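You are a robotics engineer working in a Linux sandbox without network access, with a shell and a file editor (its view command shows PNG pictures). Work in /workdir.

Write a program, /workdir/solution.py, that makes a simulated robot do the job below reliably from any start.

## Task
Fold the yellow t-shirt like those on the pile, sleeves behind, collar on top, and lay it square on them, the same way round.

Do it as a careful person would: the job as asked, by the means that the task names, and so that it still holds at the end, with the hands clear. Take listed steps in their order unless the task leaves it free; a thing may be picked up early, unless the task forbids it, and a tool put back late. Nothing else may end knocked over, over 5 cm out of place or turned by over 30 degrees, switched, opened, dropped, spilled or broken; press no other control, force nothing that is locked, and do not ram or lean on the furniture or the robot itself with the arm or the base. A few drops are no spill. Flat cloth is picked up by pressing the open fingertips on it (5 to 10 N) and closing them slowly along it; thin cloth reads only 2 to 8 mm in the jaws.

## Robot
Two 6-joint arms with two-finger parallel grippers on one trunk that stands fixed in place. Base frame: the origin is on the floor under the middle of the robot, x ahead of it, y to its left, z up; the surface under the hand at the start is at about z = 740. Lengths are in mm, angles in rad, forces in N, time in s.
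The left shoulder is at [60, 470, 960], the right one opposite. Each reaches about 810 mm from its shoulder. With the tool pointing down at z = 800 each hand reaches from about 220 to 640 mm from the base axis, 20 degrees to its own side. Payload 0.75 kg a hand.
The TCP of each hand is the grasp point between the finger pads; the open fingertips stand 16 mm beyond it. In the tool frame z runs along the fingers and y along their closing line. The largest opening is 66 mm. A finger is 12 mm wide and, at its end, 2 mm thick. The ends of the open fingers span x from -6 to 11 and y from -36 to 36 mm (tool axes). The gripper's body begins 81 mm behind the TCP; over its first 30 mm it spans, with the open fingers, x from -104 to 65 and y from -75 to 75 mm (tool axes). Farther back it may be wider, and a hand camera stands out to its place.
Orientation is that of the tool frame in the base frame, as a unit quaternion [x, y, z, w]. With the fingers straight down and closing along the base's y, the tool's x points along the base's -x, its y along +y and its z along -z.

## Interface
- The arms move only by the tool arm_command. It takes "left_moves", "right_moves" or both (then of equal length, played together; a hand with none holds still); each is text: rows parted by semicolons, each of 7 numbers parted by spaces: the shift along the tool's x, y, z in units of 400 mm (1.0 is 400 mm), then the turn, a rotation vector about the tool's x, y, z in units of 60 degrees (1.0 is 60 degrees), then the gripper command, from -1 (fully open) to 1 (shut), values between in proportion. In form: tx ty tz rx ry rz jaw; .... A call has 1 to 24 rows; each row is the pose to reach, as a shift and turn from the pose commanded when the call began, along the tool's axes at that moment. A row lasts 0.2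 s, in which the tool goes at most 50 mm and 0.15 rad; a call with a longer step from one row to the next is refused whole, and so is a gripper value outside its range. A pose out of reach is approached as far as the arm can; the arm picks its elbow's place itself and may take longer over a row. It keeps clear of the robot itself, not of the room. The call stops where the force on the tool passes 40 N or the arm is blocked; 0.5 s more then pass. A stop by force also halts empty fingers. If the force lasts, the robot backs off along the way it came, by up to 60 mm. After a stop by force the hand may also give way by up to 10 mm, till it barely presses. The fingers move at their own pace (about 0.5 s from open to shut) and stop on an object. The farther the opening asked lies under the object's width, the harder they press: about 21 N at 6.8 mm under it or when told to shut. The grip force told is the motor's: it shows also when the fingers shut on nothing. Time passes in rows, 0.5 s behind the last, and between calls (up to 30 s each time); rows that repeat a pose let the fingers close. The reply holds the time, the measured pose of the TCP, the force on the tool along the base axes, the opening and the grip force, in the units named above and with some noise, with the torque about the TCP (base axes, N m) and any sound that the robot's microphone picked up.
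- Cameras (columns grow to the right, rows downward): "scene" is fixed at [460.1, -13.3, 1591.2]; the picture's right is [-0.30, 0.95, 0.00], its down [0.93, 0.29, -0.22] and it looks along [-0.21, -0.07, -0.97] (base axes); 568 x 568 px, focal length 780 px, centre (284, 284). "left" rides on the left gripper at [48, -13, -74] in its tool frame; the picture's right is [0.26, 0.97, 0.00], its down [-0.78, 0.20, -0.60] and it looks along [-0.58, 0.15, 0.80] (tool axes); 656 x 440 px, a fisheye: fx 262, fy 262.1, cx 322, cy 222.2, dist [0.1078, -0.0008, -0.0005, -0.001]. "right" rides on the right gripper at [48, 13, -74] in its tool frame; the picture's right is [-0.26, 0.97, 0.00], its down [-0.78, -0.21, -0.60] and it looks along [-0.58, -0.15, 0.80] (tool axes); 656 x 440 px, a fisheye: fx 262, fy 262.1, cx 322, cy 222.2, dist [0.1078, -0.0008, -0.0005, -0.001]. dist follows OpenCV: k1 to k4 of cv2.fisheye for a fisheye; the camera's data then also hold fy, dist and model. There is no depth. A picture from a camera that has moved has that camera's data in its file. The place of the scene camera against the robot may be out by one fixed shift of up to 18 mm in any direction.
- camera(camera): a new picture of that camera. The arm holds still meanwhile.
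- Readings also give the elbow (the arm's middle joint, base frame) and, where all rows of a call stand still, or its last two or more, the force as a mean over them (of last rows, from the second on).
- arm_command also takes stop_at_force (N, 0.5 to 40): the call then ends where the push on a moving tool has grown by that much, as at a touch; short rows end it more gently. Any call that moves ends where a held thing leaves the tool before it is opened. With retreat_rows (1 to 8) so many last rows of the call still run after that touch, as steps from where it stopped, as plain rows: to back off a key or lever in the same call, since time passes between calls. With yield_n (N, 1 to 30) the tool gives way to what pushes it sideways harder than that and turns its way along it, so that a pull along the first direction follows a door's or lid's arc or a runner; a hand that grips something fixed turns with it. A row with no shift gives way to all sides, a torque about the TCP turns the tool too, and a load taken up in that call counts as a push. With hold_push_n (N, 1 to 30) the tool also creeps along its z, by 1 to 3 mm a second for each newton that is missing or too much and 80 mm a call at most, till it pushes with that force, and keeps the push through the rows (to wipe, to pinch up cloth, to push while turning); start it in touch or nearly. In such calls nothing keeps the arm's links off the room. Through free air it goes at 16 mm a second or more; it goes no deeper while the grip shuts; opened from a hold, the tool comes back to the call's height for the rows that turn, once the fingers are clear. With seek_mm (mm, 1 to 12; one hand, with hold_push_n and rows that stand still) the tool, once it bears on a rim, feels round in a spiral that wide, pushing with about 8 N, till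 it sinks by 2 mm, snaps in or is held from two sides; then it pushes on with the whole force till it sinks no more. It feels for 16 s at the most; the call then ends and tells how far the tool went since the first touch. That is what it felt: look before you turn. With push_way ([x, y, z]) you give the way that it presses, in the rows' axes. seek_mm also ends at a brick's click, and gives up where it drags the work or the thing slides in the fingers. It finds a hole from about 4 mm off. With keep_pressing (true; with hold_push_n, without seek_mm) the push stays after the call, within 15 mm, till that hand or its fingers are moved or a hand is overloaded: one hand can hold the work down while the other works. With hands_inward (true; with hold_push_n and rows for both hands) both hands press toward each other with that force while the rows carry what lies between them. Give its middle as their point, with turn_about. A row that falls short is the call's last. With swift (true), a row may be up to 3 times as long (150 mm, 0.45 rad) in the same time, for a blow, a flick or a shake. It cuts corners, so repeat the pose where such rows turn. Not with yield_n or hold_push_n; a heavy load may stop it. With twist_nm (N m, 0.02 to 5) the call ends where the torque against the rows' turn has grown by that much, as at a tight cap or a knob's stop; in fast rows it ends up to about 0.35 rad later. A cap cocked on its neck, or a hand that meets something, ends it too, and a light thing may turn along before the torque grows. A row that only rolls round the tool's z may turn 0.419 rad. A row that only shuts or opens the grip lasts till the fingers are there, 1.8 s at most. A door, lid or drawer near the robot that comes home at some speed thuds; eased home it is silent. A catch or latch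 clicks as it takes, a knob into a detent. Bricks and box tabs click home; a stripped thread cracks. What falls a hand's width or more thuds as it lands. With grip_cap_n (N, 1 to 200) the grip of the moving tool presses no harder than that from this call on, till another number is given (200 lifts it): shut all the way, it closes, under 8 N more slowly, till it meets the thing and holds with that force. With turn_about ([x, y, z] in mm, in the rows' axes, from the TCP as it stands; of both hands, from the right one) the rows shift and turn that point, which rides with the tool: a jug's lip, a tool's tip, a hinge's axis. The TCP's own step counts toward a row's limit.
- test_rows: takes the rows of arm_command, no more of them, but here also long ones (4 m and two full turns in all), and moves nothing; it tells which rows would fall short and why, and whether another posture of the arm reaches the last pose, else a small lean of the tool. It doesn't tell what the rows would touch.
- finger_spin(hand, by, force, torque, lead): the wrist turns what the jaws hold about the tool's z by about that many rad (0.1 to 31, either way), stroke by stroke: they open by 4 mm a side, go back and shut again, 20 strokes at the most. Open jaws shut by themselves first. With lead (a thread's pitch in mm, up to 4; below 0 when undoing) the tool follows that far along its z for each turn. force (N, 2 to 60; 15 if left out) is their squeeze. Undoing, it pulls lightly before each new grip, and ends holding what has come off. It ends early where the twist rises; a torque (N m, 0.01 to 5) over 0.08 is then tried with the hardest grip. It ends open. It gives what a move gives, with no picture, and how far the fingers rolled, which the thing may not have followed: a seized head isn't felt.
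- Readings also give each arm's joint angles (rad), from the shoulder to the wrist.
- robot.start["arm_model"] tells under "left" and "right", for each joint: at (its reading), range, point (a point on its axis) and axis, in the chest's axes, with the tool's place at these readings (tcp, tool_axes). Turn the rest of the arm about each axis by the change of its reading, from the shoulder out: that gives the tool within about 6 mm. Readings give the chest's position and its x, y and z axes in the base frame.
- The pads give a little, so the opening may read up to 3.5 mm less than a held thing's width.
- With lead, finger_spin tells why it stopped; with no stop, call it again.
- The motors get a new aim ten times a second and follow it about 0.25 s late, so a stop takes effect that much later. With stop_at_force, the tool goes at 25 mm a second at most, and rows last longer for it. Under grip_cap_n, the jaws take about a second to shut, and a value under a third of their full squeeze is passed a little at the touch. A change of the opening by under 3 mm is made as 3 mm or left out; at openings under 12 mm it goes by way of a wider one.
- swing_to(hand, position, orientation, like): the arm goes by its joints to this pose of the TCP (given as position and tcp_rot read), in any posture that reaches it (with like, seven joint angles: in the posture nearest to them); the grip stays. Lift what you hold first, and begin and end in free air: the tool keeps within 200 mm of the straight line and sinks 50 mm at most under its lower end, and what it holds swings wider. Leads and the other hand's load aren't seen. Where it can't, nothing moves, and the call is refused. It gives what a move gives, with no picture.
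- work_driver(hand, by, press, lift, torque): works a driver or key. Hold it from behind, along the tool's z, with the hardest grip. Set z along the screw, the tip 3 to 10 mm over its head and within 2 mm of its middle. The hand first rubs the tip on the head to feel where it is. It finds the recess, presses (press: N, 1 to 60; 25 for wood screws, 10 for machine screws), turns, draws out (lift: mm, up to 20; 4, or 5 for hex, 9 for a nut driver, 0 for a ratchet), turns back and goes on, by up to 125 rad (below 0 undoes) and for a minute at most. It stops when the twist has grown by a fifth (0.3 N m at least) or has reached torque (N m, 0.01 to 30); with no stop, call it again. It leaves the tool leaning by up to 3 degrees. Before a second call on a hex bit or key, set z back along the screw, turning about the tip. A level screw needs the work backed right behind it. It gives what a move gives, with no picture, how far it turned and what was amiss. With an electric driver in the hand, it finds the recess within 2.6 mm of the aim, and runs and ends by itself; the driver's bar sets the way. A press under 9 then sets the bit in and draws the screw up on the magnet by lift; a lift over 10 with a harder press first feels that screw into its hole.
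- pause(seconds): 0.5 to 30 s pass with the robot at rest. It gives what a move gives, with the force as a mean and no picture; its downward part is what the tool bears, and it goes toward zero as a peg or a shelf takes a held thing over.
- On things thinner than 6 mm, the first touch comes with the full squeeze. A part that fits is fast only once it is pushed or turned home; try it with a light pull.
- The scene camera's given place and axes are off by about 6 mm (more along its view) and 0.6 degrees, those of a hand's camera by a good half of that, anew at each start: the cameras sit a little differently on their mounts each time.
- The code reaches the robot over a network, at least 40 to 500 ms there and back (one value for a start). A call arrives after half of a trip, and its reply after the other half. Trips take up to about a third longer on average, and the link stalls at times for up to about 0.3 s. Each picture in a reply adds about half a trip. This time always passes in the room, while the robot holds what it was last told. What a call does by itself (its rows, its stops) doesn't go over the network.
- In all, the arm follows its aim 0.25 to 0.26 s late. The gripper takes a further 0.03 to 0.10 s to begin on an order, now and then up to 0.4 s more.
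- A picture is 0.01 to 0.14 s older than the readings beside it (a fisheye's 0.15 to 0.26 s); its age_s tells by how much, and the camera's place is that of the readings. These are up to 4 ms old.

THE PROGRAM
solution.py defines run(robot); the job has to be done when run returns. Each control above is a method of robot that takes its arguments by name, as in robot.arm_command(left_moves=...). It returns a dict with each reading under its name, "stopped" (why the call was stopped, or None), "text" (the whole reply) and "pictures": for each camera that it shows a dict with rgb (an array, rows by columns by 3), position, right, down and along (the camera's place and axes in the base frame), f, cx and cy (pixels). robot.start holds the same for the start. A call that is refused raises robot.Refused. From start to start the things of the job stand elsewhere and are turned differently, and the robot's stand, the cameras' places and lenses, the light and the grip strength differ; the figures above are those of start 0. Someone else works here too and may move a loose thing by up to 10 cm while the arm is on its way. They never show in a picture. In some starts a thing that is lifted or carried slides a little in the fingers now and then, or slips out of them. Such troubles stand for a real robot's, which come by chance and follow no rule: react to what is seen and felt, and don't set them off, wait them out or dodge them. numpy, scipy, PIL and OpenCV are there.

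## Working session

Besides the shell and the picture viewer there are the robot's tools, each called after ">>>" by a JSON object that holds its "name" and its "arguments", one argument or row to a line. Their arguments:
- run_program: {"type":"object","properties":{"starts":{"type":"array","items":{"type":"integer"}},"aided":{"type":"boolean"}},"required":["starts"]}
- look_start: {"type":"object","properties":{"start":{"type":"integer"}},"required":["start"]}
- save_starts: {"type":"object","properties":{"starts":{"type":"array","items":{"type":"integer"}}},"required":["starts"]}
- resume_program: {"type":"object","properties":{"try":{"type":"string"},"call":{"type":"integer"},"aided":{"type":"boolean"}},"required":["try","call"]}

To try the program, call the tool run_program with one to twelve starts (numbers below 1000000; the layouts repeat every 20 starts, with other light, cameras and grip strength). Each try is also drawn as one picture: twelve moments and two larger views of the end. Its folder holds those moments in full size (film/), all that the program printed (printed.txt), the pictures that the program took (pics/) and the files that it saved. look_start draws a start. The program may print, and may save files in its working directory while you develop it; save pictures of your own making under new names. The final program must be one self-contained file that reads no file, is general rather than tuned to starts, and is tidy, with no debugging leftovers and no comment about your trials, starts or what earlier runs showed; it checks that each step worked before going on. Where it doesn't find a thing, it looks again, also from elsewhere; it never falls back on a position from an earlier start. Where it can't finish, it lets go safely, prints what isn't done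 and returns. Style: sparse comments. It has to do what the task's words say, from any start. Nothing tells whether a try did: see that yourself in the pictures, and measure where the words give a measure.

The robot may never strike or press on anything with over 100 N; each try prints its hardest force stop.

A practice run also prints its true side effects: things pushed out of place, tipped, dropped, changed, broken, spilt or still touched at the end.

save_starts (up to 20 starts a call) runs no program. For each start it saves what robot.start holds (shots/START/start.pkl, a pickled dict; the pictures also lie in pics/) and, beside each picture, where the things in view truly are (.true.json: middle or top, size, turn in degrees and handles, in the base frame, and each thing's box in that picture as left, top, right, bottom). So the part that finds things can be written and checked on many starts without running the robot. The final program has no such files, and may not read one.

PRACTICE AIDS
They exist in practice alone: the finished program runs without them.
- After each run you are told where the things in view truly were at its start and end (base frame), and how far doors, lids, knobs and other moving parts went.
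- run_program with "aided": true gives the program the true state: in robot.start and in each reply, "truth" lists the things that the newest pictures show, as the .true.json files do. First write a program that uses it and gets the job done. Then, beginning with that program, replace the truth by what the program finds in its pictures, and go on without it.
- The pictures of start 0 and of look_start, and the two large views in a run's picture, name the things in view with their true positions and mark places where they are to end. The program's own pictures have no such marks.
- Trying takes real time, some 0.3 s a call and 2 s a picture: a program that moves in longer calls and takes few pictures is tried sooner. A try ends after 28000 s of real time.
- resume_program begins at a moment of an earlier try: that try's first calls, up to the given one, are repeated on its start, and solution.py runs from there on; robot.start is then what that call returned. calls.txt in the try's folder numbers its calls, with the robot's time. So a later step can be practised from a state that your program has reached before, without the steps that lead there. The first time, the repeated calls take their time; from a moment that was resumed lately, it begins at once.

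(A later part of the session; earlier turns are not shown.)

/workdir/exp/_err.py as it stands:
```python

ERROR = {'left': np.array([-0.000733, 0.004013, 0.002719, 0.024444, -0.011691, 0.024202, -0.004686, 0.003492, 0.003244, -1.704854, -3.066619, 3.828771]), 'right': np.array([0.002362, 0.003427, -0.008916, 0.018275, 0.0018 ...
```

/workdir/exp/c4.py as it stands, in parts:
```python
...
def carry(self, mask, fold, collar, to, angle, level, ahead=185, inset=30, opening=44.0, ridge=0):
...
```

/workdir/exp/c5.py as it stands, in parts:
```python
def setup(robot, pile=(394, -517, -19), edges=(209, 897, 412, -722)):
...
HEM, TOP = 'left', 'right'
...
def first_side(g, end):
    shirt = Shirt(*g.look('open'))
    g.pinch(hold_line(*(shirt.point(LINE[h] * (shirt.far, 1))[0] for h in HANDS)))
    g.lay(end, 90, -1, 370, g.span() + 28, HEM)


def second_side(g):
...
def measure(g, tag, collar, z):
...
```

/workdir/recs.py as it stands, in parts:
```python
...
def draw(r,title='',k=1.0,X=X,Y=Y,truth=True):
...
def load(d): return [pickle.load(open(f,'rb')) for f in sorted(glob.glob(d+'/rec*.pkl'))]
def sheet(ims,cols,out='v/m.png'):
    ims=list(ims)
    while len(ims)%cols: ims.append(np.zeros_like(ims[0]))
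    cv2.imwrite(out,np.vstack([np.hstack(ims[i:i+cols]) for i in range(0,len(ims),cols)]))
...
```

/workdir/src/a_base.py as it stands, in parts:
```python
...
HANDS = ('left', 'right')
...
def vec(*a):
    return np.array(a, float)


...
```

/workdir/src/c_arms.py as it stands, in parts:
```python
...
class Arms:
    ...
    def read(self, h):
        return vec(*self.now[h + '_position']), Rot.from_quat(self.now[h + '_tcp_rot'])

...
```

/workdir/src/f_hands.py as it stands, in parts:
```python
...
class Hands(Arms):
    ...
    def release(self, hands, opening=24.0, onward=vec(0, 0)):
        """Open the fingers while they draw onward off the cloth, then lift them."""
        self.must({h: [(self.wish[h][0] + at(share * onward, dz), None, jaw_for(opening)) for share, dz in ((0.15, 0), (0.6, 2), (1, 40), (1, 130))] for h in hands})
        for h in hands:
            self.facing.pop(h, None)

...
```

```bash
cd /workdir && cat src/d_map.py src/e_shape.py && cat exp/c5.py exp/r28.py && cat build.py dev.py
```

```text
# ---------------------------------------------------------------- the table from above

CELL = 3.0
CORNER = vec(120.0, -780.0)
GRID = CORNER + CELL * np.dstack(np.indices((285, 520)))


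def disc(radius):
    n = int(radius / CELL)
    return (norm(np.dstack(np.indices((2 * n + 1,) * 2)) - n) <= n + 0.3).astype(np.uint8)


def morph(mask, operation, radius):
    return cv2.morphologyEx(mask.astype(np.uint8), operation, disc(radius)) > 0


def blobs(mask, least=2000.0):
    labels, n = ndimage.label(mask)
    parts = sorted((labels == k for k in range(1, n + 1)), key=lambda m: -m.sum())
    return [m for m in parts if m.sum() * CELL ** 2 > least]


def box(middle, angle, half_length, half_width):
    return np.array([middle + a * half_length * polar(angle) + b * half_width * polar(angle + 90) for a, b in ((1, 1), (1, -1), (-1, -1), (-1, 1))])


def from_above(views, z, hidden=None):
    """Where on the level z there is cloth in every view that shows the place, and where it bears print.

    hidden: the corners of a thing to leave out.
    """
    some, none, marked = np.zeros((3, *GRID.shape[:2]), bool)
    for v in views:
        shown = v.shown.copy()
        if hidden is not None:
            cv2.fillConvexPoly(shown, cv2.convexHull(np.int32(v.pixel(hidden))), 0)
        px = np.float32(v.pixel(np.dstack([GRID, np.full(GRID.shape[:2], z)])))
        plain, shown = (cv2.remap(np.float32(m), px, None, cv2.INTER_LINEAR) > 0.5 for m in (v.cloth, shown))
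        cloth = ndimage.binary_fill_holes(morph(plain, cv2.MORPH_CLOSE, 9.0))
        some |= shown & cloth
        none |= shown & ~cloth
        marked |= shown & cloth & ~plain
    mask = morph(ndimage.binary_fill_holes(some & ~none), cv2.MORPH_OPEN, 3.0)
    return mask, marked & morph(mask, cv2.MORPH_ERODE, 9.0)


def rectangle(mask):
    """Middle, bearing of the long side, length and width of the least rectangle round a mask."""
    middle, (a, b), angle = cv2.minAreaRect(np.float32(GRID[mask]))
    return vec(*middle), angle + 90.0 * (a < b), max(a, b), min(a, b)


def extent(mask, p, angle, half=9.0):
    """How far a mask reaches back and forth from p along a bearing."""
    pts = (GRID[mask] - p) @ frame(angle).T
    run = pts[np.abs(pts[:, 1]) < half, 0]
    return (run.min() - CELL / 2, run.max() + CELL / 2) if len(run) else (0.0, 0.0)


def inside(mask, tip, by):
    """A point a little way into the cloth from a tip of it."""
    pts = GRID[mask]
    return tip + by * unit(pts[norm(pts - tip) < 40].mean(0) - tip)


# ---------------------------------------------------------------- the shirt's shape

# Half of the outline in the shirt's own axes: across from the middle, up from the hem.
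HALF = np.array([(0, 0), (171, 0), (171, 265), (204, 259), (265, 331), (201, 381), (154, 412), (70, 448), (54, 464), (25, 456), (0, 454)], float)
MIDDLE = vec(0.0, 230.0)


def along(polygon, step):
    """Evenly spaced points round a closed polygon."""
    ring = np.vstack([polygon, polygon[:1]])
    run = np.r_[0.0, np.cumsum(norm(np.diff(ring, axis=0)))]
    return np.stack([np.interp(np.arange(0.0, run[-1], step), run, ring[:, k]) for k in (0, 1)], 1)


class Field:
    """Signed distance from a mask's rim, negative inside."""

    def __init__(self, mask, corner, cell):
        out, inside = ndimage.distance_transform_edt(~mask), ndimage.distance_transform_edt(mask)
        self.d = ndimage.gaussian_filter(np.where(mask, 0.5 - inside, out - 0.5) * cell, 0.7)
        self.corner, self.cell = corner, cell

    def __call__(self, pts):
        cells = (pts.reshape(-1, 2) - self.corner).T / self.cell
        return ndimage.map_coordinates(self.d, cells, order=1, mode='nearest').reshape(pts.shape[:-1])


POLYGON = np.vstack([HALF, HALF[-2:0:-1] * (-1, 1)])
OUTLINE = along(POLYGON, 12.0)
SHIRT = Field(cv2.fillPoly(np.zeros((700, 700), np.uint8), [np.int32((POLYGON[:, ::-1] + (470, 700)) * 4)], 1, shift=3) > 0, vec(-700, -470), 2.0)


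def rim(mask, step=10.0):
    contour = max(cv2.findContours(mask.astype(np.uint8), cv2.RETR_EXTERNAL, cv2.CHAIN_APPROX_NONE)[0], key=len)
    return along(CORNER + CELL * contour[:, 0, ::-1], step)


class Lie:
    """The shirt lying flat but for one straight fold.

    The fold runs at the angle slant in the shirt's own axes, offset from its middle. On the table it runs
    through origin at the bearing angle, with all the cloth to its left.
    """

    def __init__(self, slant, offset, angle, *origin):
        self.numbers = vec(slant, offset, angle, *origin)
        self.own, self.axes, self.offset, self.origin = frame(slant), frame(angle), offset, vec(*origin)

    def depth(self, own):
        """How far own points lie from the fold; negative on the flap."""
        return (own - MIDDLE) @ self.own[1] + self.offset

    def place(self, own):
        return self.origin + np.stack([(own - MIDDLE) @ self.own[0], np.abs(self.depth(own))], -1) @ self.axes

    def layers(self, pts):
        """Distances of table points from the main part, from the flap and from the fold."""
        u, w = np.moveaxis((pts - self.origin) @ self.axes.T, -1, 0)
        return *(SHIRT(MIDDLE + np.stack([u, side * w - self.offset], -1) @ self.own) for side in (1, -1)), w

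    def distance(self, pts):
        main, flap, w = self.layers(pts)
        return np.maximum(np.minimum(main, flap), -w)


def fit_lie(mask):
    """The lie that best explains a mask, and the share of the area that it leaves unexplained."""
    field, edge = Field(mask, CORNER, CELL), rim(mask)
    strip = np.dstack(np.meshgrid(np.arange(-340.0, 341, 12), np.arange(6.0, 580, 12))).reshape(-1, 2)
    if not LIES:
        for slant in np.arange(0.0, 360.0, 6.0):
            for offset in np.arange(0.0, 12 - ((POLYGON - MIDDLE) @ polar(slant + 90)).min(), 12.0):
                shift = strip[Lie(slant, offset, 0, 0, 0).distance(strip) < 0, 0].mean()
                LIES.append((slant, offset, shift, Lie(slant, offset, 0, -shift, 0).distance(strip) < 0))
    shapes = np.float32([lie[3] for lie in LIES])
    hull = cv2.approxPolyDP(cv2.convexHull(np.float32(edge)), 12.0, True)[:, 0].astype(float)
    sides, centre, guesses = np.roll(hull, -1, 0) - hull, GRID[mask].mean(0), []
    for k in np.argsort(-norm(sides))[:3]:
        axes = frame(bearing(sides[k]))
        origin = centre + (np.percentile((edge - centre) @ axes[1], 4)) * axes[1]
        wrong = np.abs(shapes - np.float32(field(origin + strip @ axes) < 0)).sum(1)
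        guesses += [(wrong[i], vec(*LIES[i][:2], bearing(sides[k]), *(origin - LIES[i][2] * axes[0]))) for i in np.argsort(wrong)[:25]]
    starts = []
    for _, x in sorted(guesses, key=lambda g: g[0]):
        if len(starts) < 8 and all(abs(wrap(x[0] - s[0])) > 13 or abs(wrap(x[2] - s[2])) > 13 or abs(x[1] - s[1]) > 40 for s in starts):
            starts.append(x)

    def misses(x):
        lie = Lie(*x)
        return np.r_[lie.distance(edge), np.maximum(field(lie.place(OUTLINE)), 0.0)]

    fits = [Lie(*optimize.least_squares(misses, x, loss='soft_l1', f_scale=5.0, x_scale=(1, 4, 1, 4, 4), max_nfev=25).x) for x in starts]
    wrong = [((lie.distance(GRID[::2, ::2]) < 0) != mask[::2, ::2]).sum() / mask[::2, ::2].sum() for lie in fits]
    return fits[int(np.argmin(wrong))], min(wrong)


def locate(lie, field, own, radius=190.0):
    """A point of the shirt on the table, from the outline near it: its place, the shirt's axes there and the misfit."""
    side = 1.0 if lie.depth(own) >= 0 else -1.0
    spot, pts = lie.place(own), lie.place(OUTLINE)
    near = (norm(OUTLINE - own) < radius) & (lie.depth(OUTLINE) * side > 10) & (lie.distance(pts) > -4)
    axes = lie.own.T * (1.0, side) @ lie.axes
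    if near.sum() < 6:
        return spot, axes, 99.0
    arms, weight = pts[near] - spot, 1.2 - norm(OUTLINE[near] - own) / radius

    def misses(x):
        return np.r_[field(spot + x[:2] + arms @ frame(x[2])) * weight, x * (0.08, 0.08, 0.3)]

    x = optimize.least_squares(misses, np.zeros(3), loss='soft_l1', f_scale=3.0, max_nfev=25).x
    return spot + x[:2], axes @ frame(x[2]), np.sqrt((misses(x)[:-3] ** 2).sum() / (weight ** 2).sum())


LIES = []


def setup(robot, pile=(394, -517, -19), edges=(209, 897, 412, -722)):
    g = Job(robot)
    g.error, g.edges = ERROR, vec(*edges)
    g.pile = g.home = Pile(vec(*pile[:2]), pile[2])
    for h in HANDS:
        for _ in range(3):
            g.now = robot.arm_command(**{h + '_moves': '0 0 -0.03 0 0 0 1;0 0 -0.06 0 0 0 1;0.03 0 -0.06 0 0 0 1'}, stop_at_force=0.5)
            if g.now['stopped']:
                break
        log('sync', h, g.now['stopped'])
        g.sent[h], g.jaw[h] = g.read(h), SHUT
    g.wish = {h: (g.tip(h), g.true(h)[1]) for h in HANDS}
    return g


find_pile = lambda views: None


HEM, TOP = 'left', 'right'
LINE = {HEM: vec(101.0, 15.0), TOP: vec(109.0, 416.0)}
WIDTH = {HEM: 194.0, TOP: 208.0}
CUFF = vec(236.0, 326.0)


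def first_side(g, end):
    shirt = Shirt(*g.look('open'))
    g.pinch(hold_line(*(shirt.point(LINE[h] * (shirt.far, 1))[0] for h in HANDS)))
    g.lay(end, 90, -1, 370, g.span() + 28, HEM)


def second_side(g):
    shirt = Shirt(*g.look('first'))
    side = np.sign(shirt.lie.depth(vec(100, 230)) - shirt.lie.depth(vec(-100, 230)))
    spots = {h: shirt.point(LINE[h] * (side, 1))[0] for h in HANDS}
    along = bearing(spots['left'] - spots['right'])
    for h in HANDS:
        near, far = extent(shirt.mask, spots[h] - 10 * SIDE[h] * polar(along), along - 90)
        log('   ', h, 'edges', round(near), round(far))
        spots[h] = spots[h] + (near + WIDTH[h] + 6) * polar(along - 90)
    mark(*spots.values())
    out = polar(bearing(spots['left'] - spots['right']) - 90)
    held = {HEM: shirt.hem_corner(side), TOP: shirt.point(CUFF * (side, 1))[0]}
    g.pinch({h: (held[h], along) for h in HANDS}, 44.0)
    start = {h: g.tip(h)[:2] for h in HANDS}
    radius = {h: (start[h] - spots[h]) @ out for h in HANDS}
    log('   radius', radius)
    g.together([{h: (at(start[h] - share * (radius[h] + 4) * out, TABLE + 22 + up * max(0.7 * radius[h] - 22, 25)),) for h in HANDS}
                for share, up in ((0.1, 0.3), (0.5, 0.9), (1.0, 1.0), (1.4, 0.5), (1.7, 0.1), (2.0, 0.0))], step=40, rest=1)
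    say(g, 'over')
    g.check_hold()
    g.release(HANDS, 24.0, -40 * out)


def measure(g, tag, collar, z):
    mask, printed = g.look(tag, TABLE + z)
    middle, angle, _, _ = rectangle(mask)
    collar = collar + wrap(angle - collar, 90.0)
    back, front = extent(mask, middle, collar, 70.0)
    start = middle + back * polar(collar)
    log('   ', tag, middle.round(), round(collar), 'length', round(front - back), [np.round(extent(mask, start + s * polar(collar), collar + 90)).astype(int).tolist() for s in np.linspace(25, front - back - 55, 6)])
    return mask, start, collar, front - back


def across_line(mask, p, probe, collar, inset):
    near, far = extent(mask, probe, 0 + wrap(collar + 90, 180.0))
    out = polar(wrap(collar + 90, 180.0))
    return {TOP: p + (far - inset) * out, HEM: p + (near + inset) * out}


def hem_over(g, mask, hem, collar, travel=272, lift=235):
    spots = across_line(mask, hem + 13 * polar(collar), hem + 35 * polar(collar), collar, 17)
    g.pinch({h: (spots[h], collar) for h in HANDS})
    apart = unit(spots['left'] - spots['right'])
    start = {h: g.tip(h)[:2] + 5 * SIDE[h] * apart for h in HANDS}

    def pose(ahead, up):
        return {h: (at(start[h] + ahead * polar(collar), TABLE + up),) for h in HANDS}
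    g.together([pose(0, 60), pose(0, lift)], step=40)
    say(g, 'lifted')
    g.together([pose(0.35 * travel, lift - 60), pose(travel - 80, 58), pose(travel, 36)], step=40, rest=1)
    say(g, 'hem over')
    g.check_hold()
    g.release(HANDS, 24.0, 40 * polar(collar))


def flip_carry(g, mask, fold, collar, length, to, angle, level, overhang=32, inset=32, opening=60.0, ridge=90):
    line = fold + (length - 80) * polar(collar)
    spots = across_line(mask, line, line, collar, inset)
    spots = {h: p + (extent(mask, p, collar, 5.0)[1] - overhang) * polar(collar) for h, p in spots.items()}
    g.pinch({h: (spots[h], collar + ridge) for h in HANDS}, opening)
    own = {h: (g.tip(h)[:2] - fold) @ frame(collar).T - (0, 6 * SIDE[h]) for h in HANDS}
    turn = wrap(angle + 180 - collar)
    lean = 25 * (ridge == 90)
    r = {h: Rot.from_rotvec(np.radians(lean * -SIDE[h]) * at(polar(angle), 0)) * aim(g.facing[h] + turn) for h in HANDS}

    def over(origin, bearing_, share, up, turned):
        return {h: (at(origin + (own[h] * (share, 1 - 2 * turned)) @ frame(bearing_), up), r[h] if turned else None) for h in HANDS}

    g.together([over(fold, collar, 0.9, TABLE + 70, 0), over(fold, collar, 0.5, TABLE + 170, 0), over(fold, collar, 0.3, level + 235, 0), over(to, angle, 0.05, level + 235, 1)], rest=2)
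    say(g, 'hang')
    g.check_hold()
    g.together([over(to, angle, 0.0, level + 175, 1), over(to, angle, 0.5, level + 115, 1), over(to, angle, 0.85, level + 40, 1), over(to, angle, 1.0, level + 18, 1)], step=35, rest=1)
    say(g, 'laid')
    g.release(HANDS, 30.0, 40 * polar(angle))


def run(robot):
    g = setup(robot)
    first_side(g, vec(265, -299))
    second_side(g)
    mask, hem, collar, _ = measure(g, 'strip', -90, 10)
    hem_over(g, mask, hem, collar)
    mask, fold, collar, length = measure(g, 'packet', collar, 14)
    flip_carry(g, mask, fold, collar, length, vec(290, 40), 0, TABLE)
    measure(g, 'done', 0, 14)
import sys,glob,re
# build.py final | build.py dev [exp file]
parts=[open(f).read() for f in sorted(glob.glob('/workdir/src/[a-z]_*.py'))]
s=''.join(parts)
if sys.argv[1]=='final':
    s=''.join(l for l in s.splitlines(True) if not l.rstrip().endswith('#dev'))
else:
    s+=open('/workdir/dev.py').read()
    for f in sys.argv[2:]: s+=open(f).read()
open('/workdir/solution.py','w').write(s)
print(len(s.splitlines()),'lines')


import time, pickle
T0 = time.time()
KNOWN = {'arm_model', 'stopped', 'text', 'truth', 'pictures', 'clock', 'chest position', 'chest axes'} | {h + k for h in HANDS for k in ('_position', '_tcp_rot', '_contact_force', '_mean force', '_moment', '_grip_width', '_grip_force', '_joint angles', '_elbow', " joints allow a turn about the tool's z of")}
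np.set_printoptions(linewidth=200, suppress=True, legacy='1.25')
RECORDS = []


def log(*a):
    with open('log.txt', 'a') as f:
        print(*a, file=f)


def note_sent(g):
    with open('sent.pkl', 'ab') as f:
        pickle.dump((g.now['clock'], {h: (p, r.as_quat()) for h, (p, r) in g.sent.items()}, dict(g.jaw)), f)


def note_reply(g):
    odd = {k: v for k, v in g.now.items() if k not in KNOWN and v and k != 'stops so far'}
    if odd or g.now['stopped']:
        log('   ODD', g.now['stopped'], str(odd)[:300])


def truth_of(g, name='yellow t-shirt'):
    return [t for t in g.now.get('truth', []) if t['name'] == name]


def say(g, tag=''):
    s = f"[{g.now['clock']:.1f} {time.time()-T0:.0f}s] {tag}"
    for h in HANDS:
        f = g.now.get(h + '_mean force', g.now[h + '_contact_force'])
        s += f" | {h[0]} {np.round(g.tip(h)).astype(int)} d{np.round(-g.lag(h)).astype(int)} F{np.round(f).astype(int)} w{g.width(h)}"
    log(s)
    for t in truth_of(g):
        log('     own', np.array(t['own_corners']).astype(int).tolist(), 'neck', np.array(t['neck']).astype(int).tolist(), 'open', t['lies_open'], 'top', t['top_z'])


def record(g, tag, views, mask, z=744.0, **extra):
    acc, n = np.zeros((*GRID.shape[:2], 3), np.float32), np.zeros(GRID.shape[:2], np.float32)
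    for v in views:
        px = np.float32(v.pixel(np.dstack([GRID, np.full(GRID.shape[:2], z)])))
        w = cv2.remap(np.float32(v.clear), px, None, cv2.INTER_LINEAR) / (1 + (norm(GRID - v.at[:2]) / 300) ** 8)
        acc += cv2.remap(v.rgb, px, None, cv2.INTER_LINEAR) * w[..., None]
        n += w
    RECORDS.append(dict(tag=tag, clock=g.now['clock'], mask=mask, rgb=np.uint8(acc / (n[..., None] + 1e-12)), truth=g.now.get('truth', []),
                        views=[{k: x for k, x in v.__dict__.items() if k not in ("cloth", "clear", "shown")} for v in views], error=g.error, marks=[], **extra))
    flush()


def mark(*pts):
    if RECORDS:
        RECORDS[-1]['marks'] += [np.array(p) for p in pts]
        flush()


def flush():
    with open(f'rec{len(RECORDS) - 1:03d}.pkl', 'wb') as f:
        pickle.dump(RECORDS[-1], f)


def variant():
    import os
    for k in range(99):
        try:
            os.mkdir(f'/workdir/v/claim{k}')
            return k
        except FileExistsError:
            pass


LATE = 330


def late(g):
    return g.now['clock'] > LATE


def stop_if_late(g):
    if late(g):
        raise Trouble('late')
```

View /workdir/start0/pics/000_scene.png

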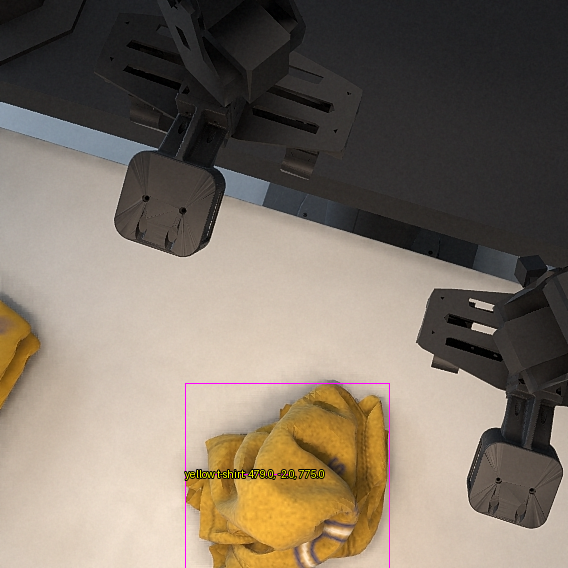

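```bash
cd /workdir && ls runs | tr '\n' ' ' | cut -c1-1500; echo; ls runs/017* runs/036* | head -60; cat show.py | head -40; cat recs.py | head -40
```

```text
000_fake 002_start1 003_start0 004_start0 005_start0 005_start12 005_start13 005_start7 006_start1 006_start12 006_start17 006_start18 006_start3 006_start7 007_start12 007_start17 007_start18 007_start3 008_start0 008_start10 008_start13 008_start17 008_start4 008_start5 009_start0 009_start1 009_start10 009_start12 009_start13 009_start17 009_start18 009_start3 009_start4 009_start5 009_start7 009_start9 010_start4 011_start4 012_start4 013_start4 014_start4 015_start4 016_start4 017_start4 018_start4 019_start4 020_start4 021_start4 022_start4 023_start4 024_start4 025_start12 026_start0 026_start1 026_start10 026_start12 026_start13 026_start17 026_start18 026_start3 026_start4 026_start5 026_start7 026_start8 027_start17 028_start17 029_start17 030_start17 031_start17 032_start17 033_start17 034_start17 035_start17 036_start17 

runs/017_start4:
calls.txt
film
film.png
log.txt
pics
printed.txt
rec000.pkl
rec001.pkl
solution.py

runs/036_start17:
calls.txt
film
film.png
log.txt
pics
printed.txt
rec000.pkl
rec001.pkl
rec002.pkl
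rec003.pkl
sent.pkl
solution.py
import sys
from recs import *
# show.py RUN_startN [x0 x1 y0 y1]: all records and scene pictures of one try
d='runs/'+sys.argv[1]; a=[int(v) for v in sys.argv[2:6]] or [200,720,-280,420]
ims=[draw(r,'',2.2,X=a[:2],Y=a[2:]) for r in load(d)]
h,w=ims[0].shape[:2]
for f in sorted(glob.glob(d+'/pics/*scene.png')):
    im=np.zeros_like(ims[0]); m=min(h,w); im[:m,:m]=cv2.resize(cv2.imread(f),(m,m),interpolation=cv2.INTER_AREA); ims.append(im)
sheet(ims,3)
import sys,glob,pickle,cv2,numpy as np,os
X=(130,850); Y=(-330,650)
def cell(p): return (int((Y[1]-p[1])/3),int((X[1]-p[0])/3))
def draw(r,title='',k=1.0,X=X,Y=Y,truth=True):
    i0,i1=int((X[0]-120)/3),int((X[1]-120)/3); j0,j1=int((Y[0]+780)/3),int((Y[1]+780)/3)
    im=r['rgb'][i0:i1,j0:j1][::-1,::-1,::-1].copy(); m=r['mask'][i0:i1,j0:j1][::-1,::-1].astype(np.uint8)
    im=cv2.resize(im,None,fx=k,fy=k,interpolation=cv2.INTER_CUBIC if k>1 else cv2.INTER_AREA)
    f=lambda p:(int(((780+0)*0+(-780+3*(j1-1))-p[1])/3*k+k/2),int(((120+3*(i1-1))-p[0])/3*k+k/2))
    cs=cv2.findContours(cv2.resize(m,None,fx=k,fy=k,interpolation=cv2.INTER_NEAREST),cv2.RETR_EXTERNAL,cv2.CHAIN_APPROX_NONE)[0]
    cv2.drawContours(im,cs,-1,(0,120,0),1)
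    for t in r['truth'] if truth else []:
        if t['name']=='yellow t-shirt':
            for n,p in zip('HHSSN',t['own_corners']+[t['neck']]): cv2.putText(im,n,(f(p)[0]-4,f(p)[1]+4),0,0.4,(255,0,0),1)
    for p in r['marks']:
        if p.ndim==1: cv2.drawMarker(im,f(p),(0,0,255),cv2.MARKER_TILTED_CROSS,8,2)
        else: cv2.polylines(im,[np.int32([f(q) for q in p])],True,(255,0,255),1)
    cv2.putText(im,title+' '+r['tag'],(3,13),0,0.45,(0,255,255),1)
    return im
def load(d): return [pickle.load(open(f,'rb')) for f in sorted(glob.glob(d+'/rec*.pkl'))]
def sheet(ims,cols,out='v/m.png'):
    ims=list(ims)
    while len(ims)%cols: ims.append(np.zeros_like(ims[0]))
    cv2.imwrite(out,np.vstack([np.hstack(ims[i:i+cols]) for i in range(0,len(ims),cols)]))
if __name__=='__main__':
    # recs.py RUN starts(comma|all) tags(comma|all) cols scale
    run,starts,tags,cols,k=sys.argv[1],sys.argv[2],sys.argv[3],int(sys.argv[4]),float(sys.argv[5])
    ds=sorted(glob.glob(f'runs/{run}_*')) if starts=='all' else [glob.glob(f'runs/{run}_start{s}')[0] for s in starts.split(',')]
    ims=[]
    for d in ds:
        R=load(d)
        for i,r in enumerate(R):
            if tags=='all' or r['tag'] in tags.split(',') or (tags=='last' and i==len(R)-1): ims.append(draw(r,f"{d.split('start')[-1]}:{i}",k))
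    print(len(ims)); sheet(ims,cols)
```

```bash
cd /workdir && python - <<'E'
from recs import *
ims=[]
for d in ['016_start4','017_start4','018_start4','028_start17','036_start17']:
    for r in load('runs/'+d):
        print(d,r['tag'])
        ims.append(draw(r,d[:3],1.6,X=(200,720),Y=(-400,400)))
sheet(ims,4)
E
cut -c1-170 runs/017_start4/log.txt | head -30
```

```text
016_start4 strip
016_start4 packet
017_start4 packet
017_start4 pile
018_start4 packet
018_start4 pile
028_start17 open
028_start17 first
028_start17 strip
028_start17 packet
028_start17 done
036_start17 open
036_start17 first
036_start17 strip
036_start17 packet
variant 0
[358.7 70s] look 0 packet area 60 | l [ 270  301 1235] d[0 1 1] F[ 5 -4  8] w0.0 | r [ 270 -132 1234] d[ 0 -2 -1] F[-2 -4 -7] w0.0
     own [[335, 133, 741], [491, 131, 741], [489, 181, 741], [380, 139, 756]] neck [389, 203, 743] open 0.35 top 785.0
[363.1 74s] down | l [ 298  543 1133] d[-3  3  3] F[0 0 4] w0.0 | r [461  -9 743] d[ 4  5 20] F[-11 -13  10] w33.8
     own [[335, 133, 741], [491, 131, 741], [489, 181, 741], [380, 139, 756]] neck [389, 203, 743] open 0.35 top 786.0
[365.2 83s] pinched | l [ 298  543 1132] d[-3  3  3] F[ 0 -1  3] w0.0 | r [465  -2 743] d[ 8 11 25] F[ 1  2 12] w3.6
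     own [[337, 130, 742], [491, 131, 741], [489, 180, 741], [382, 137, 756]] neck [390, 201, 743] open 0.34 top 785.0
[367.2 91s] mid | l [ 298  543 1132] d[-3  3  2] F[-1 -1  2] w0.0 | r [ 461 -134  814] d[ -1   4 -11] F[11 10 -2] w3.4
     own [[366, 26, 745], [511, -4, 744], [514, 40, 741], [410, 23, 757]] neck [430, 78, 743] open 0.32 top 831.0
[370.3 113s] there | l [ 297  543 1131] d[-3  3  2] F[-2 -1  1] w0.0 | r [ 460 -447  803] d[5 8 6] F[3 1 4] w3.4
     own [[370, -265, 745], [485, -276, 747], [478, -249, 744], [414, -272, 763]] neck [448, -242, 742] open 0.25 top 828.0
[374.7 127s] end | l [ 298  543 1131] d[-3  3  1] F[-1  0  0] w0.0 | r [ 332 -342 1094] d[ 2 -2 -5] F[ 1 -1 -6] w0.0
     own [[365, -263, 743], [485, -276, 746], [482, -244, 741], [409, -267, 760]] neck [445, -237, 741] open 0.26 top 827.0
```

View /workdir/v/m.png

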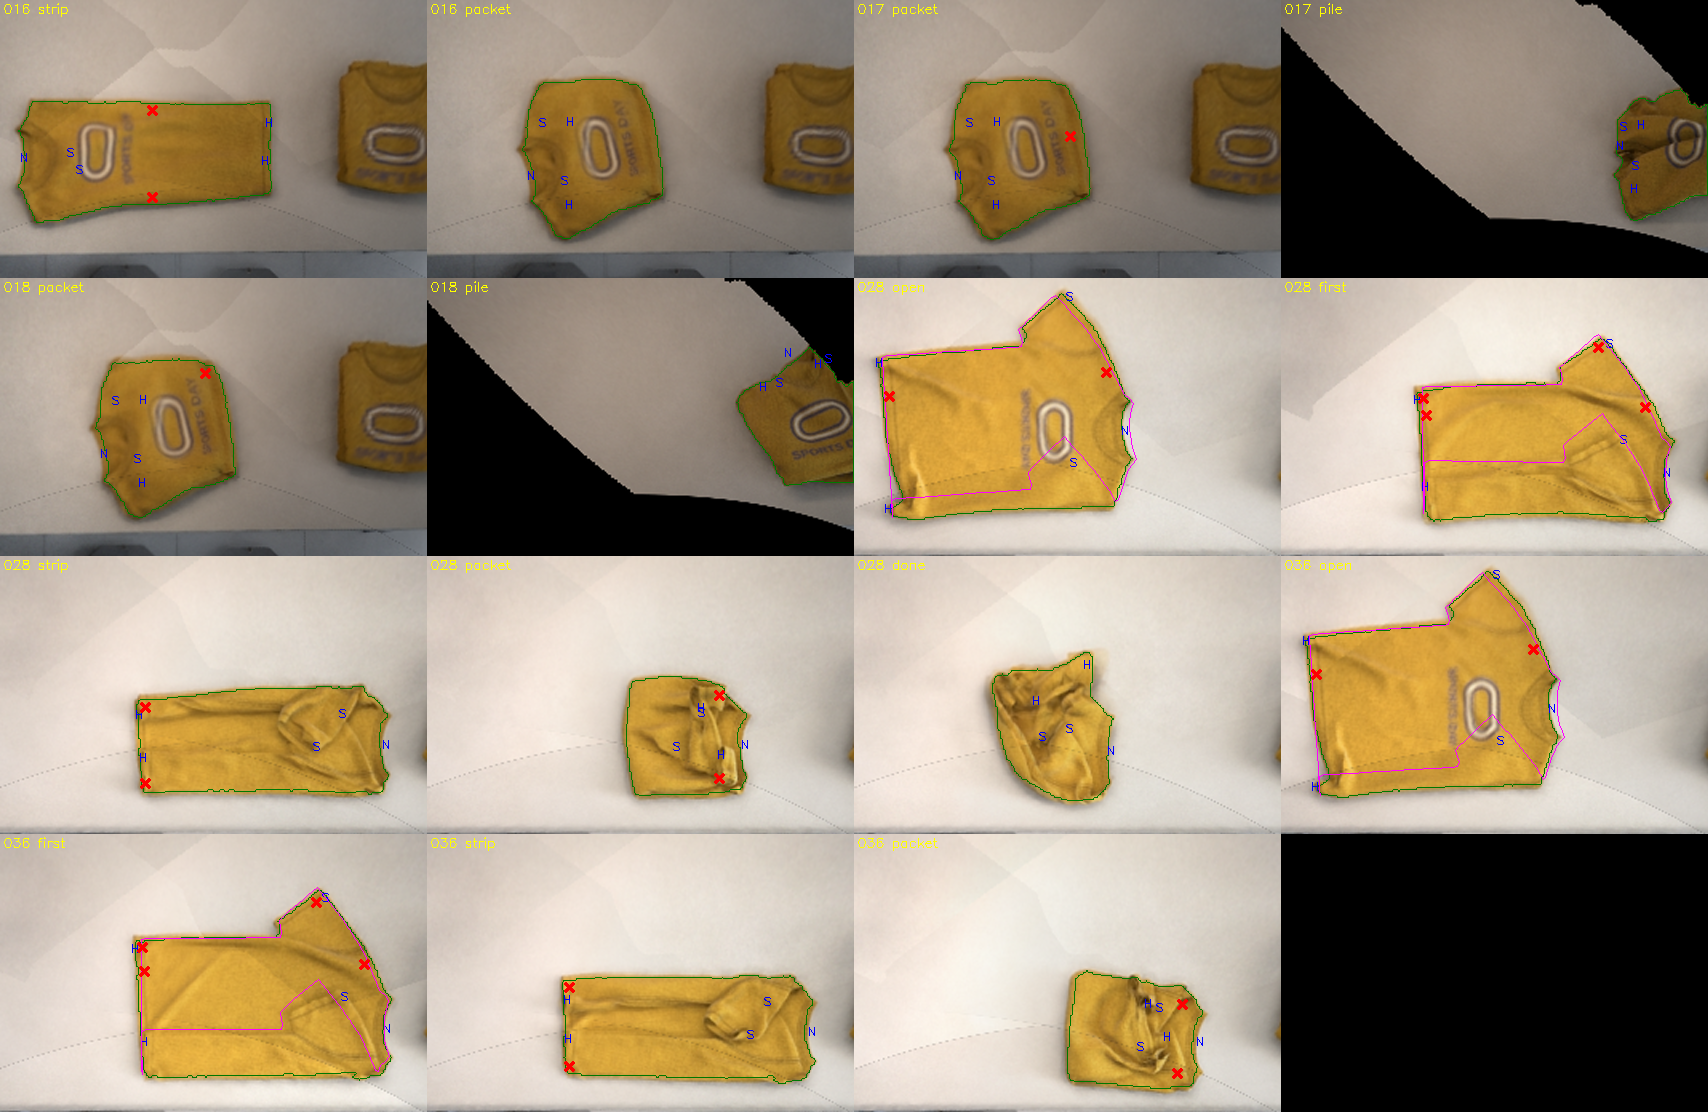

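```bash
cd /workdir && cut -c1-200 runs/036_start17/log.txt | head -50; grep -h edges runs/026_*/log.txt | grep '^edges' | cut -c1-80; cat exp/c4.py | head -60
```

```text
sync left stopped in row 2 (left hand): the force on the tool changed by as much as was asked; the commanded pose now lies on the row's line, as far along as the tool got
sync right stopped in row 1 (right hand): the force on the tool changed by as much as was asked; the commanded pose now lies on the row's line, as far along as the tool got
[202.4 23s] look 0 open area 142 | l [ 272  297 1232] d[ 2 -3 -2] F[ 4 -4  6] w0.0 | r [ 271 -128 1225] d[  1   2 -10] F[ 1  1 -2] w0.0
     own [[561, 351, 744], [286, 334, 752], [373, -14, 741], [683, -7, 746]] neck [433, -110, 742] open 0.81 top 767.0
   lie [ 90. 133. -86. 283.  95.] misfit 0.059 up True collar -86
[213.1 36s] down | l [494 330 739] d[ 4 -3 11] F[-2  1 17] w34.3 | r [541 -73 745] d[ 5  8 22] F[-12  -8  14] w34.3
     own [[562, 350, 743], [285, 335, 752], [373, -14, 741], [684, -7, 745]] neck [434, -110, 742] open 0.81 top 767.0
[215.3 46s] pinched | l [496 329 740] d[ 7 -3  8] F[ 0 -1 14] w6.2 | r [543 -70 745] d[ 6 11 21] F[-1  0 12] w3.1
     own [[547, 354, 743], [279, 347, 752], [379, -15, 741], [682, -9, 747]] neck [449, -109, 742] open 0.8 top 764.0
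[227.2 103s] laid 430 room [420.0, 420.0] | l [267 118 745] d[ 2  5 -3] F[0 2 3] w2.3 | r [ 270 -293  752] d[5 5 3] F[2 1 4] w2.7
     own [[320, 131, 748], [501, 146, 742], [601, -212, 741], [413, -249, 756]] neck [350, -326, 744] open 0.72 top 762.0
[235.4 123s] look 1 first area 126 | l [ 271  297 1232] d[ 1 -3 -3] F[ 5 -3  7] w0.0 | r [ 271 -127 1227] d[ 1  4 -8] F[3 8 5] w0.0
     own [[330, 129, 747], [503, 145, 742], [600, -212, 741], [414, -248, 756]] neck [353, -327, 742] open 0.71 top 765.0
   lie [ 90.  86. -90. 267. -99.] misfit 0.035 up False collar -90
    left edges -188 71
    right edges -209 65
[241.6 129s] down | l [501 131 740] d[ 3 -5 15] F[-4  2 18] w44.1 | r [ 588 -193  743] d[ 5  7 19] F[-5 -3 16] w44.1
     own [[330, 129, 747], [504, 143, 742], [601, -209, 741], [414, -248, 756]] neck [353, -326, 742] open 0.72 top 765.0
[243.8 141s] pinched | l [503 129 740] d[ 4 -7 12] F[ 1 -2 12] w5.1 | r [ 589 -191  743] d[ 5  9 17] F[-4 -1 13] w5.5
     own [[345, 134, 747], [500, 135, 741], [590, -205, 741], [426, -243, 756]] neck [368, -324, 742] open 0.7 top 766.0
   radius {'left': 41.35271985859423, 'right': 117.75835824850952}
[246.9 160s] over | l [411 131 749] d[ -1   4 -13] F[ 9 -8 -2] w4.7 | r [ 345 -197  754] d[ 0  1 -8] F[ 6  4 -4] w2.7
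     own [[337, 136, 747], [408, 137, 750], [345, -209, 753], [402, -240, 756]] neck [348, -323, 742] open 0.5 top 776.0
[254.9 183s] look 2 strip area 86 | l [ 271  298 1233] d[ 1 -2 -2] F[ 4 -5 10] w0.0 | r [ 268 -130 1228] d[-2  0 -7] F[ 0 -3 -5] w0.0
     own [[335, 135, 753], [408, 136, 760], [342, -209, 762], [405, -241, 755]] neck [348, -323, 742] open 0.5 top 777.0
    strip [352. -93.] -90 length 474 [[-84, 96], [-87, 99], [-90, 99], [-90, 99], [-90, 102], [-102, 102]]
[260.4 190s] down | l [282 132 742] d[ 4 -4 12] F[-1  3 17] w33.9 | r [433 133 747] d[ 5 10 28] F[ -8 -11  15] w33.9
     own [[336, 137, 747], [411, 143, 757], [343, -207, 762], [406, -239, 755]] neck [348, -321, 742] open 0.51 top 777.0
[262.5 205s] pinched | l [287 131 742] d[ 8 -4  9] F[ 2  0 14] w7.4 | r [432 136 747] d[ 4 12 26] F[-3 -1 11] w3.5
     own [[327, 143, 747], [424, 141, 757], [347, -200, 762], [409, -233, 755]] neck [351, -314, 742] open 0.5 top 777.0
[264.9 222s] lifted | l [284 134 960] d[  2   2 -15] F[ 0  1 -6] w5.5 | r [434 137 945] d[ -3   2 -29] F[ 1  2 -3] w3.5
     own [[331, 142, 961], [420, 135, 958], [336, -97, 762], [400, -129, 755]] neck [343, -212, 742] open 0.38 top 972.0
[267.9 240s] hem over | l [ 286 -138  774] d[ 4  2 -1] F[-1  4  2] w5.5 | r [ 434 -131  768] d[-2  5 -8] F[ 7  5 -3] w3.5
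     own [[333, -129, 780], [424, -133, 783], [320, -140, 756], [393, -176, 755]] neck [329, -251, 742] open 0.28 top 798.0
[276.8 266s] look 3 packet area 46 | l [ 271  297 1232] d[ 2 -3 -2] F[ 6 -5  9] w0.0 | r [ 270 -128 1225] d[ 0  2 -9] F[ 0 -2 -6] w0.0
     own [[339, -188, 770], [401, -153, 791], [320, -139, 756], [393, -176, 755]] neck [329, -251, 742] open 0.28 top 796.0
    packet [ 349. -129.] -95 length 249 [[-106, 106], [-105, 101], [-104, 99], [-105, 102], [-105, 91], [-103, 95]]
   ODD None {'left hand out of reach, approached as far as the arm can': "row 17 (row 17: the arm would meet the robot's body; short by 11.0 mm and 0.0 rad)"}
   ODD None {'left hand out of reach, approached as far as the arm can': "row 1 (row 1: the arm would meet the robot's body; short by 29.0 mm and 0.0 rad)"}
edges [ 201.  894.  414. -500.] [0.03 0.13] 54
edges [ 191.  889.  412. -723.] [0.03 0.07] 78
edges [ 212.  849.  462. -500.] [0.02 0.05] 58
edges [ 172.  844.  564. -570.] [0.02 0.05] 88
edges [ 212.  848.  610. -519.] [0.02 0.05] 64
edges [ 209.  897.  412. -722.] [0.02 0.07] 78
edges [ 197.  892.  414. -722.] [0.03 0.1 ] 80
edges [ 199.  897.  519. -622.] [0.02 0.08] 82
edges [ 245.  947.  563. -572.] [0.02 0.11] 56
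edges [ 199.  896.  513. -621.] [0.02 0.08] 84
edges [ 212.  848.  412. -720.] [0.02 0.06] 82
edges [ 247.  944.  566. -569.] [0.03 0.09] 78


def setup(robot, pile=(394, -517, -19), edges=(209, 897, 412, -722)):
    g = Job(robot)
    g.error, g.edges = ERROR, vec(*edges)
    g.pile = g.home = Pile(vec(*pile[:2]), pile[2])
    g.wish = {h: (g.tip(h), g.true(h)[1]) for h in HANDS}
    return g


def half_tuck(self, mask, collar, back=238, inset=36, opening=44.0, path=((5, 45), (40, 115), (110, 180), (190, 218), (200, 205), (30, 32), (-5, 14))):
    middle, across = rectangle(mask)[0], collar + 90
    fold = middle + (extent(mask, middle, collar, 25.0)[1] - back) * polar(collar)
    near, far = extent(mask, fold, across)
    self.pinch({'right': (fold + (near + inset) * polar(across), across), 'left': (fold + (far - inset) * polar(across), across)}, opening)
    start = {h: self.tip(h)[:2] + 6 * SIDE[h] * polar(across) for h in HANDS}
    self.together([{h: (at(start[h] + ahead * polar(collar), TABLE + up),) for h in HANDS} for ahead, up in path], step=40)
    say(self, 'halved')
    self.check_hold()
    self.release(HANDS)


def measure_packet(self, collar):
    mask, printed = self.look('packet', TABLE + 14)
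    middle, angle, _, _ = rectangle(mask)
    collar = collar + wrap(angle - collar, 90.0)
    back, front = extent(mask, middle, collar, 70.0)
    fold = middle + back * polar(collar)
    log('   packet', middle.round(), round(collar), 'length', round(front - back), [np.round(extent(mask, fold + s * polar(collar), collar + 90)).tolist() for s in (25, 70, 120, 170, 195)])
    return mask, fold, collar


def carry(self, mask, fold, collar, to, angle, level, ahead=185, inset=30, opening=44.0, ridge=0):
    across = collar + 90
    line = fold + ahead * polar(collar)
    near, far = extent(mask, line - 15 * polar(collar), across)
    self.pinch({'right': (line + (near + inset) * polar(across), collar + ridge), 'left': (line + (far - inset) * polar(across), collar + ridge)}, opening, exact=True)
    own = {h: (self.tip(h)[:2] - fold) @ frame(collar).T + (0, 6 * SIDE[h]) for h in HANDS}
    turn = wrap(angle - collar)
    r = {h: aim(self.facing[h] + turn) for h in HANDS}

    def over(origin, bearing_, share, up, turned):
        return {h: (at(origin + (own[h] * (share, 1)) @ frame(bearing_), up), r[h] if turned else None) for h in HANDS}

    self.together([over(fold, collar, 0.9, TABLE + 70, 0), over(fold, collar, 0.5, TABLE + 170, 0), over(fold, collar, 0.3, level + 225, 0), over(to, angle, 0.05, level + 225, 1)], rest=2)
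    say(self, 'hang')
    self.check_hold()
    self.together([over(to, angle, 0.1, level + 180, 1), over(to, angle, 0.6, level + 125, 1), over(to, angle, 0.95, level + 45, 1), over(to, angle, 1.03, level + 16, 1)], step=35, rest=1)
    say(self, 'laid')
    self.release(HANDS, 30.0)
```

```bash
cd /workdir && python - <<'E'
s=open('exp/c5.py').read()
s=s[:s.index('def hem_over')]
s=s.replace("LINE = {HEM: vec(101.0, 15.0), TOP: vec(109.0, 416.0)}","LINE = {HEM: vec(108.0, 15.0), TOP: vec(113.0, 416.0)}").replace("WIDTH = {HEM: 194.0, TOP: 208.0}","WIDTH = {HEM: 198.0, TOP: 208.0}")
s=s.replace("(radius[h] + 4)","radius[h]").replace("g.release(HANDS, 24.0, -40 * out)","g.release(HANDS, 24.0, -28 * out)")
open('exp/c7.py','w').write(s)
open('exp/r37.py','w').write('''

def run(robot):
    g = setup(robot)
    first_side(g, vec(262, -180))
    second_side(g)
    measure(g, 'strip', -90, 10)
''')
E
python build.py dev exp/_err.py exp/c7.py exp/r37.py
```

```text
1180 lines
```

>>> {"name": "resume_program", "arguments": {
  "try": "026_start17",
  "call": 106,
  "aided": true
}}

```text
start 17: the program ran to its end; ended at 251 s after 30 calls; force stops 0; side effects: none; picture: runs/037_start17/film.png
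truly, at the start (base frame, mm): yellow t-shirt middle [498.0, -98.0, 775.0], its own corners (two of the hem, then the upper outer ends) [[424.0, -66.0, 742.0], [502.0, -76.0, 741.0], [479.0, -197.0, 741.0], [467.0, -9.0, 743.0]], the middle of its top edge [566.0, -180.0, 742.0], 17% lying open; folded yellow t-shirt middle [395.0, -525.0, 771.0], turned -110.0 degrees; folded yellow t-shirt middle [405.0, -523.0, 750.0], turned -112.0 degrees
truly, at the end (base frame, mm): yellow t-shirt middle [347.0, 9.0, 747.0], its own corners (two of the hem, then the upper outer ends) [[335.0, 256.0, 747.0], [407.0, 259.0, 769.0], [341.0, -89.0, 766.0], [365.0, -117.0, 749.0]], the middle of its top edge [326.0, -204.0, 742.0], 52% lying open
```

```bash
cd /workdir && cut -c1-200 runs/037_start17/log.txt | grep -v own | tail -14; tail -4 runs/037_start17/calls.txt | cut -c1-150; python show.py 037_start17 200 720 -330 420
```

```text
sync right stopped in row 1 (right hand): the force on the tool changed by as much as was asked; the commanded pose now lies on the row's line, as far along as the tool got
[202.3 25s] look 0 open area 142 | l [ 271  297 1233] d[ 1 -3 -2] F[ 4 -5 10] w0.0 | r [ 270 -128 1228] d[ 0  2 -6] F[ 5 11 12] w0.0
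   lie [ 90. 133. -86. 283.  95.] misfit 0.059 up True collar -86
[211.0 45s] pinched | l [502 330 739] d[ 6 -4  8] F[ 0 -1 13] w5.9 | r [547 -70 745] d[ 7 11 21] F[10  6 14] w5.1
[222.1 101s] laid 430 room [420.0, 420.0] | l [264 234 746] d[ 2  2 -2] F[ 5 -2 -1] w2.7 | r [ 266 -176  750] d[4 4 2] F[3 4 2] w3.1
[230.2 117s] look 1 first area 129 | l [ 271  297 1232] d[ 2 -3 -2] F[ 5 -4  9] w0.0 | r [ 270 -128 1227] d[ 0  2 -8] F[ 0 -1 -6] w0.0
   lie [ 89.  89. -90. 262.  18.] misfit 0.041 up False collar -89
    left edges -194 64
    right edges -213 67
[238.8 136s] pinched | l [499 248 740] d[ 5 -5  9] F[ 3 -3 13] w6.2 | r [593 -74 747] d[ 7 11 23] F[-2 -1 13] w5.5
   radius {'left': 36.72088686585058, 'right': 122.5012815954791}
[242.0 154s] over | l [424 249 751] d[ -2   2 -11] F[10 -6 -3] w3.5 | r [349 -78 755] d[ 0  2 -7] F[ 7  5 -5] w2.7
[249.7 177s] look 2 strip area 88 | l [ 271  298 1233] d[ 1 -2 -2] F[ 5 -5 10] w0.0 | r [ 269 -128 1226] d[-1  2 -8] F[2 5 3] w0.0
    strip [351.  28.] -95 length 478 [[-100, 63], [-103, 84], [-100, 94], [-97, 100], [-98, 103], [-102, 103]]
133 247.8 s camera
134 249.7 s arm_command
135 250.0 s camera
136 250.4 s camera
```

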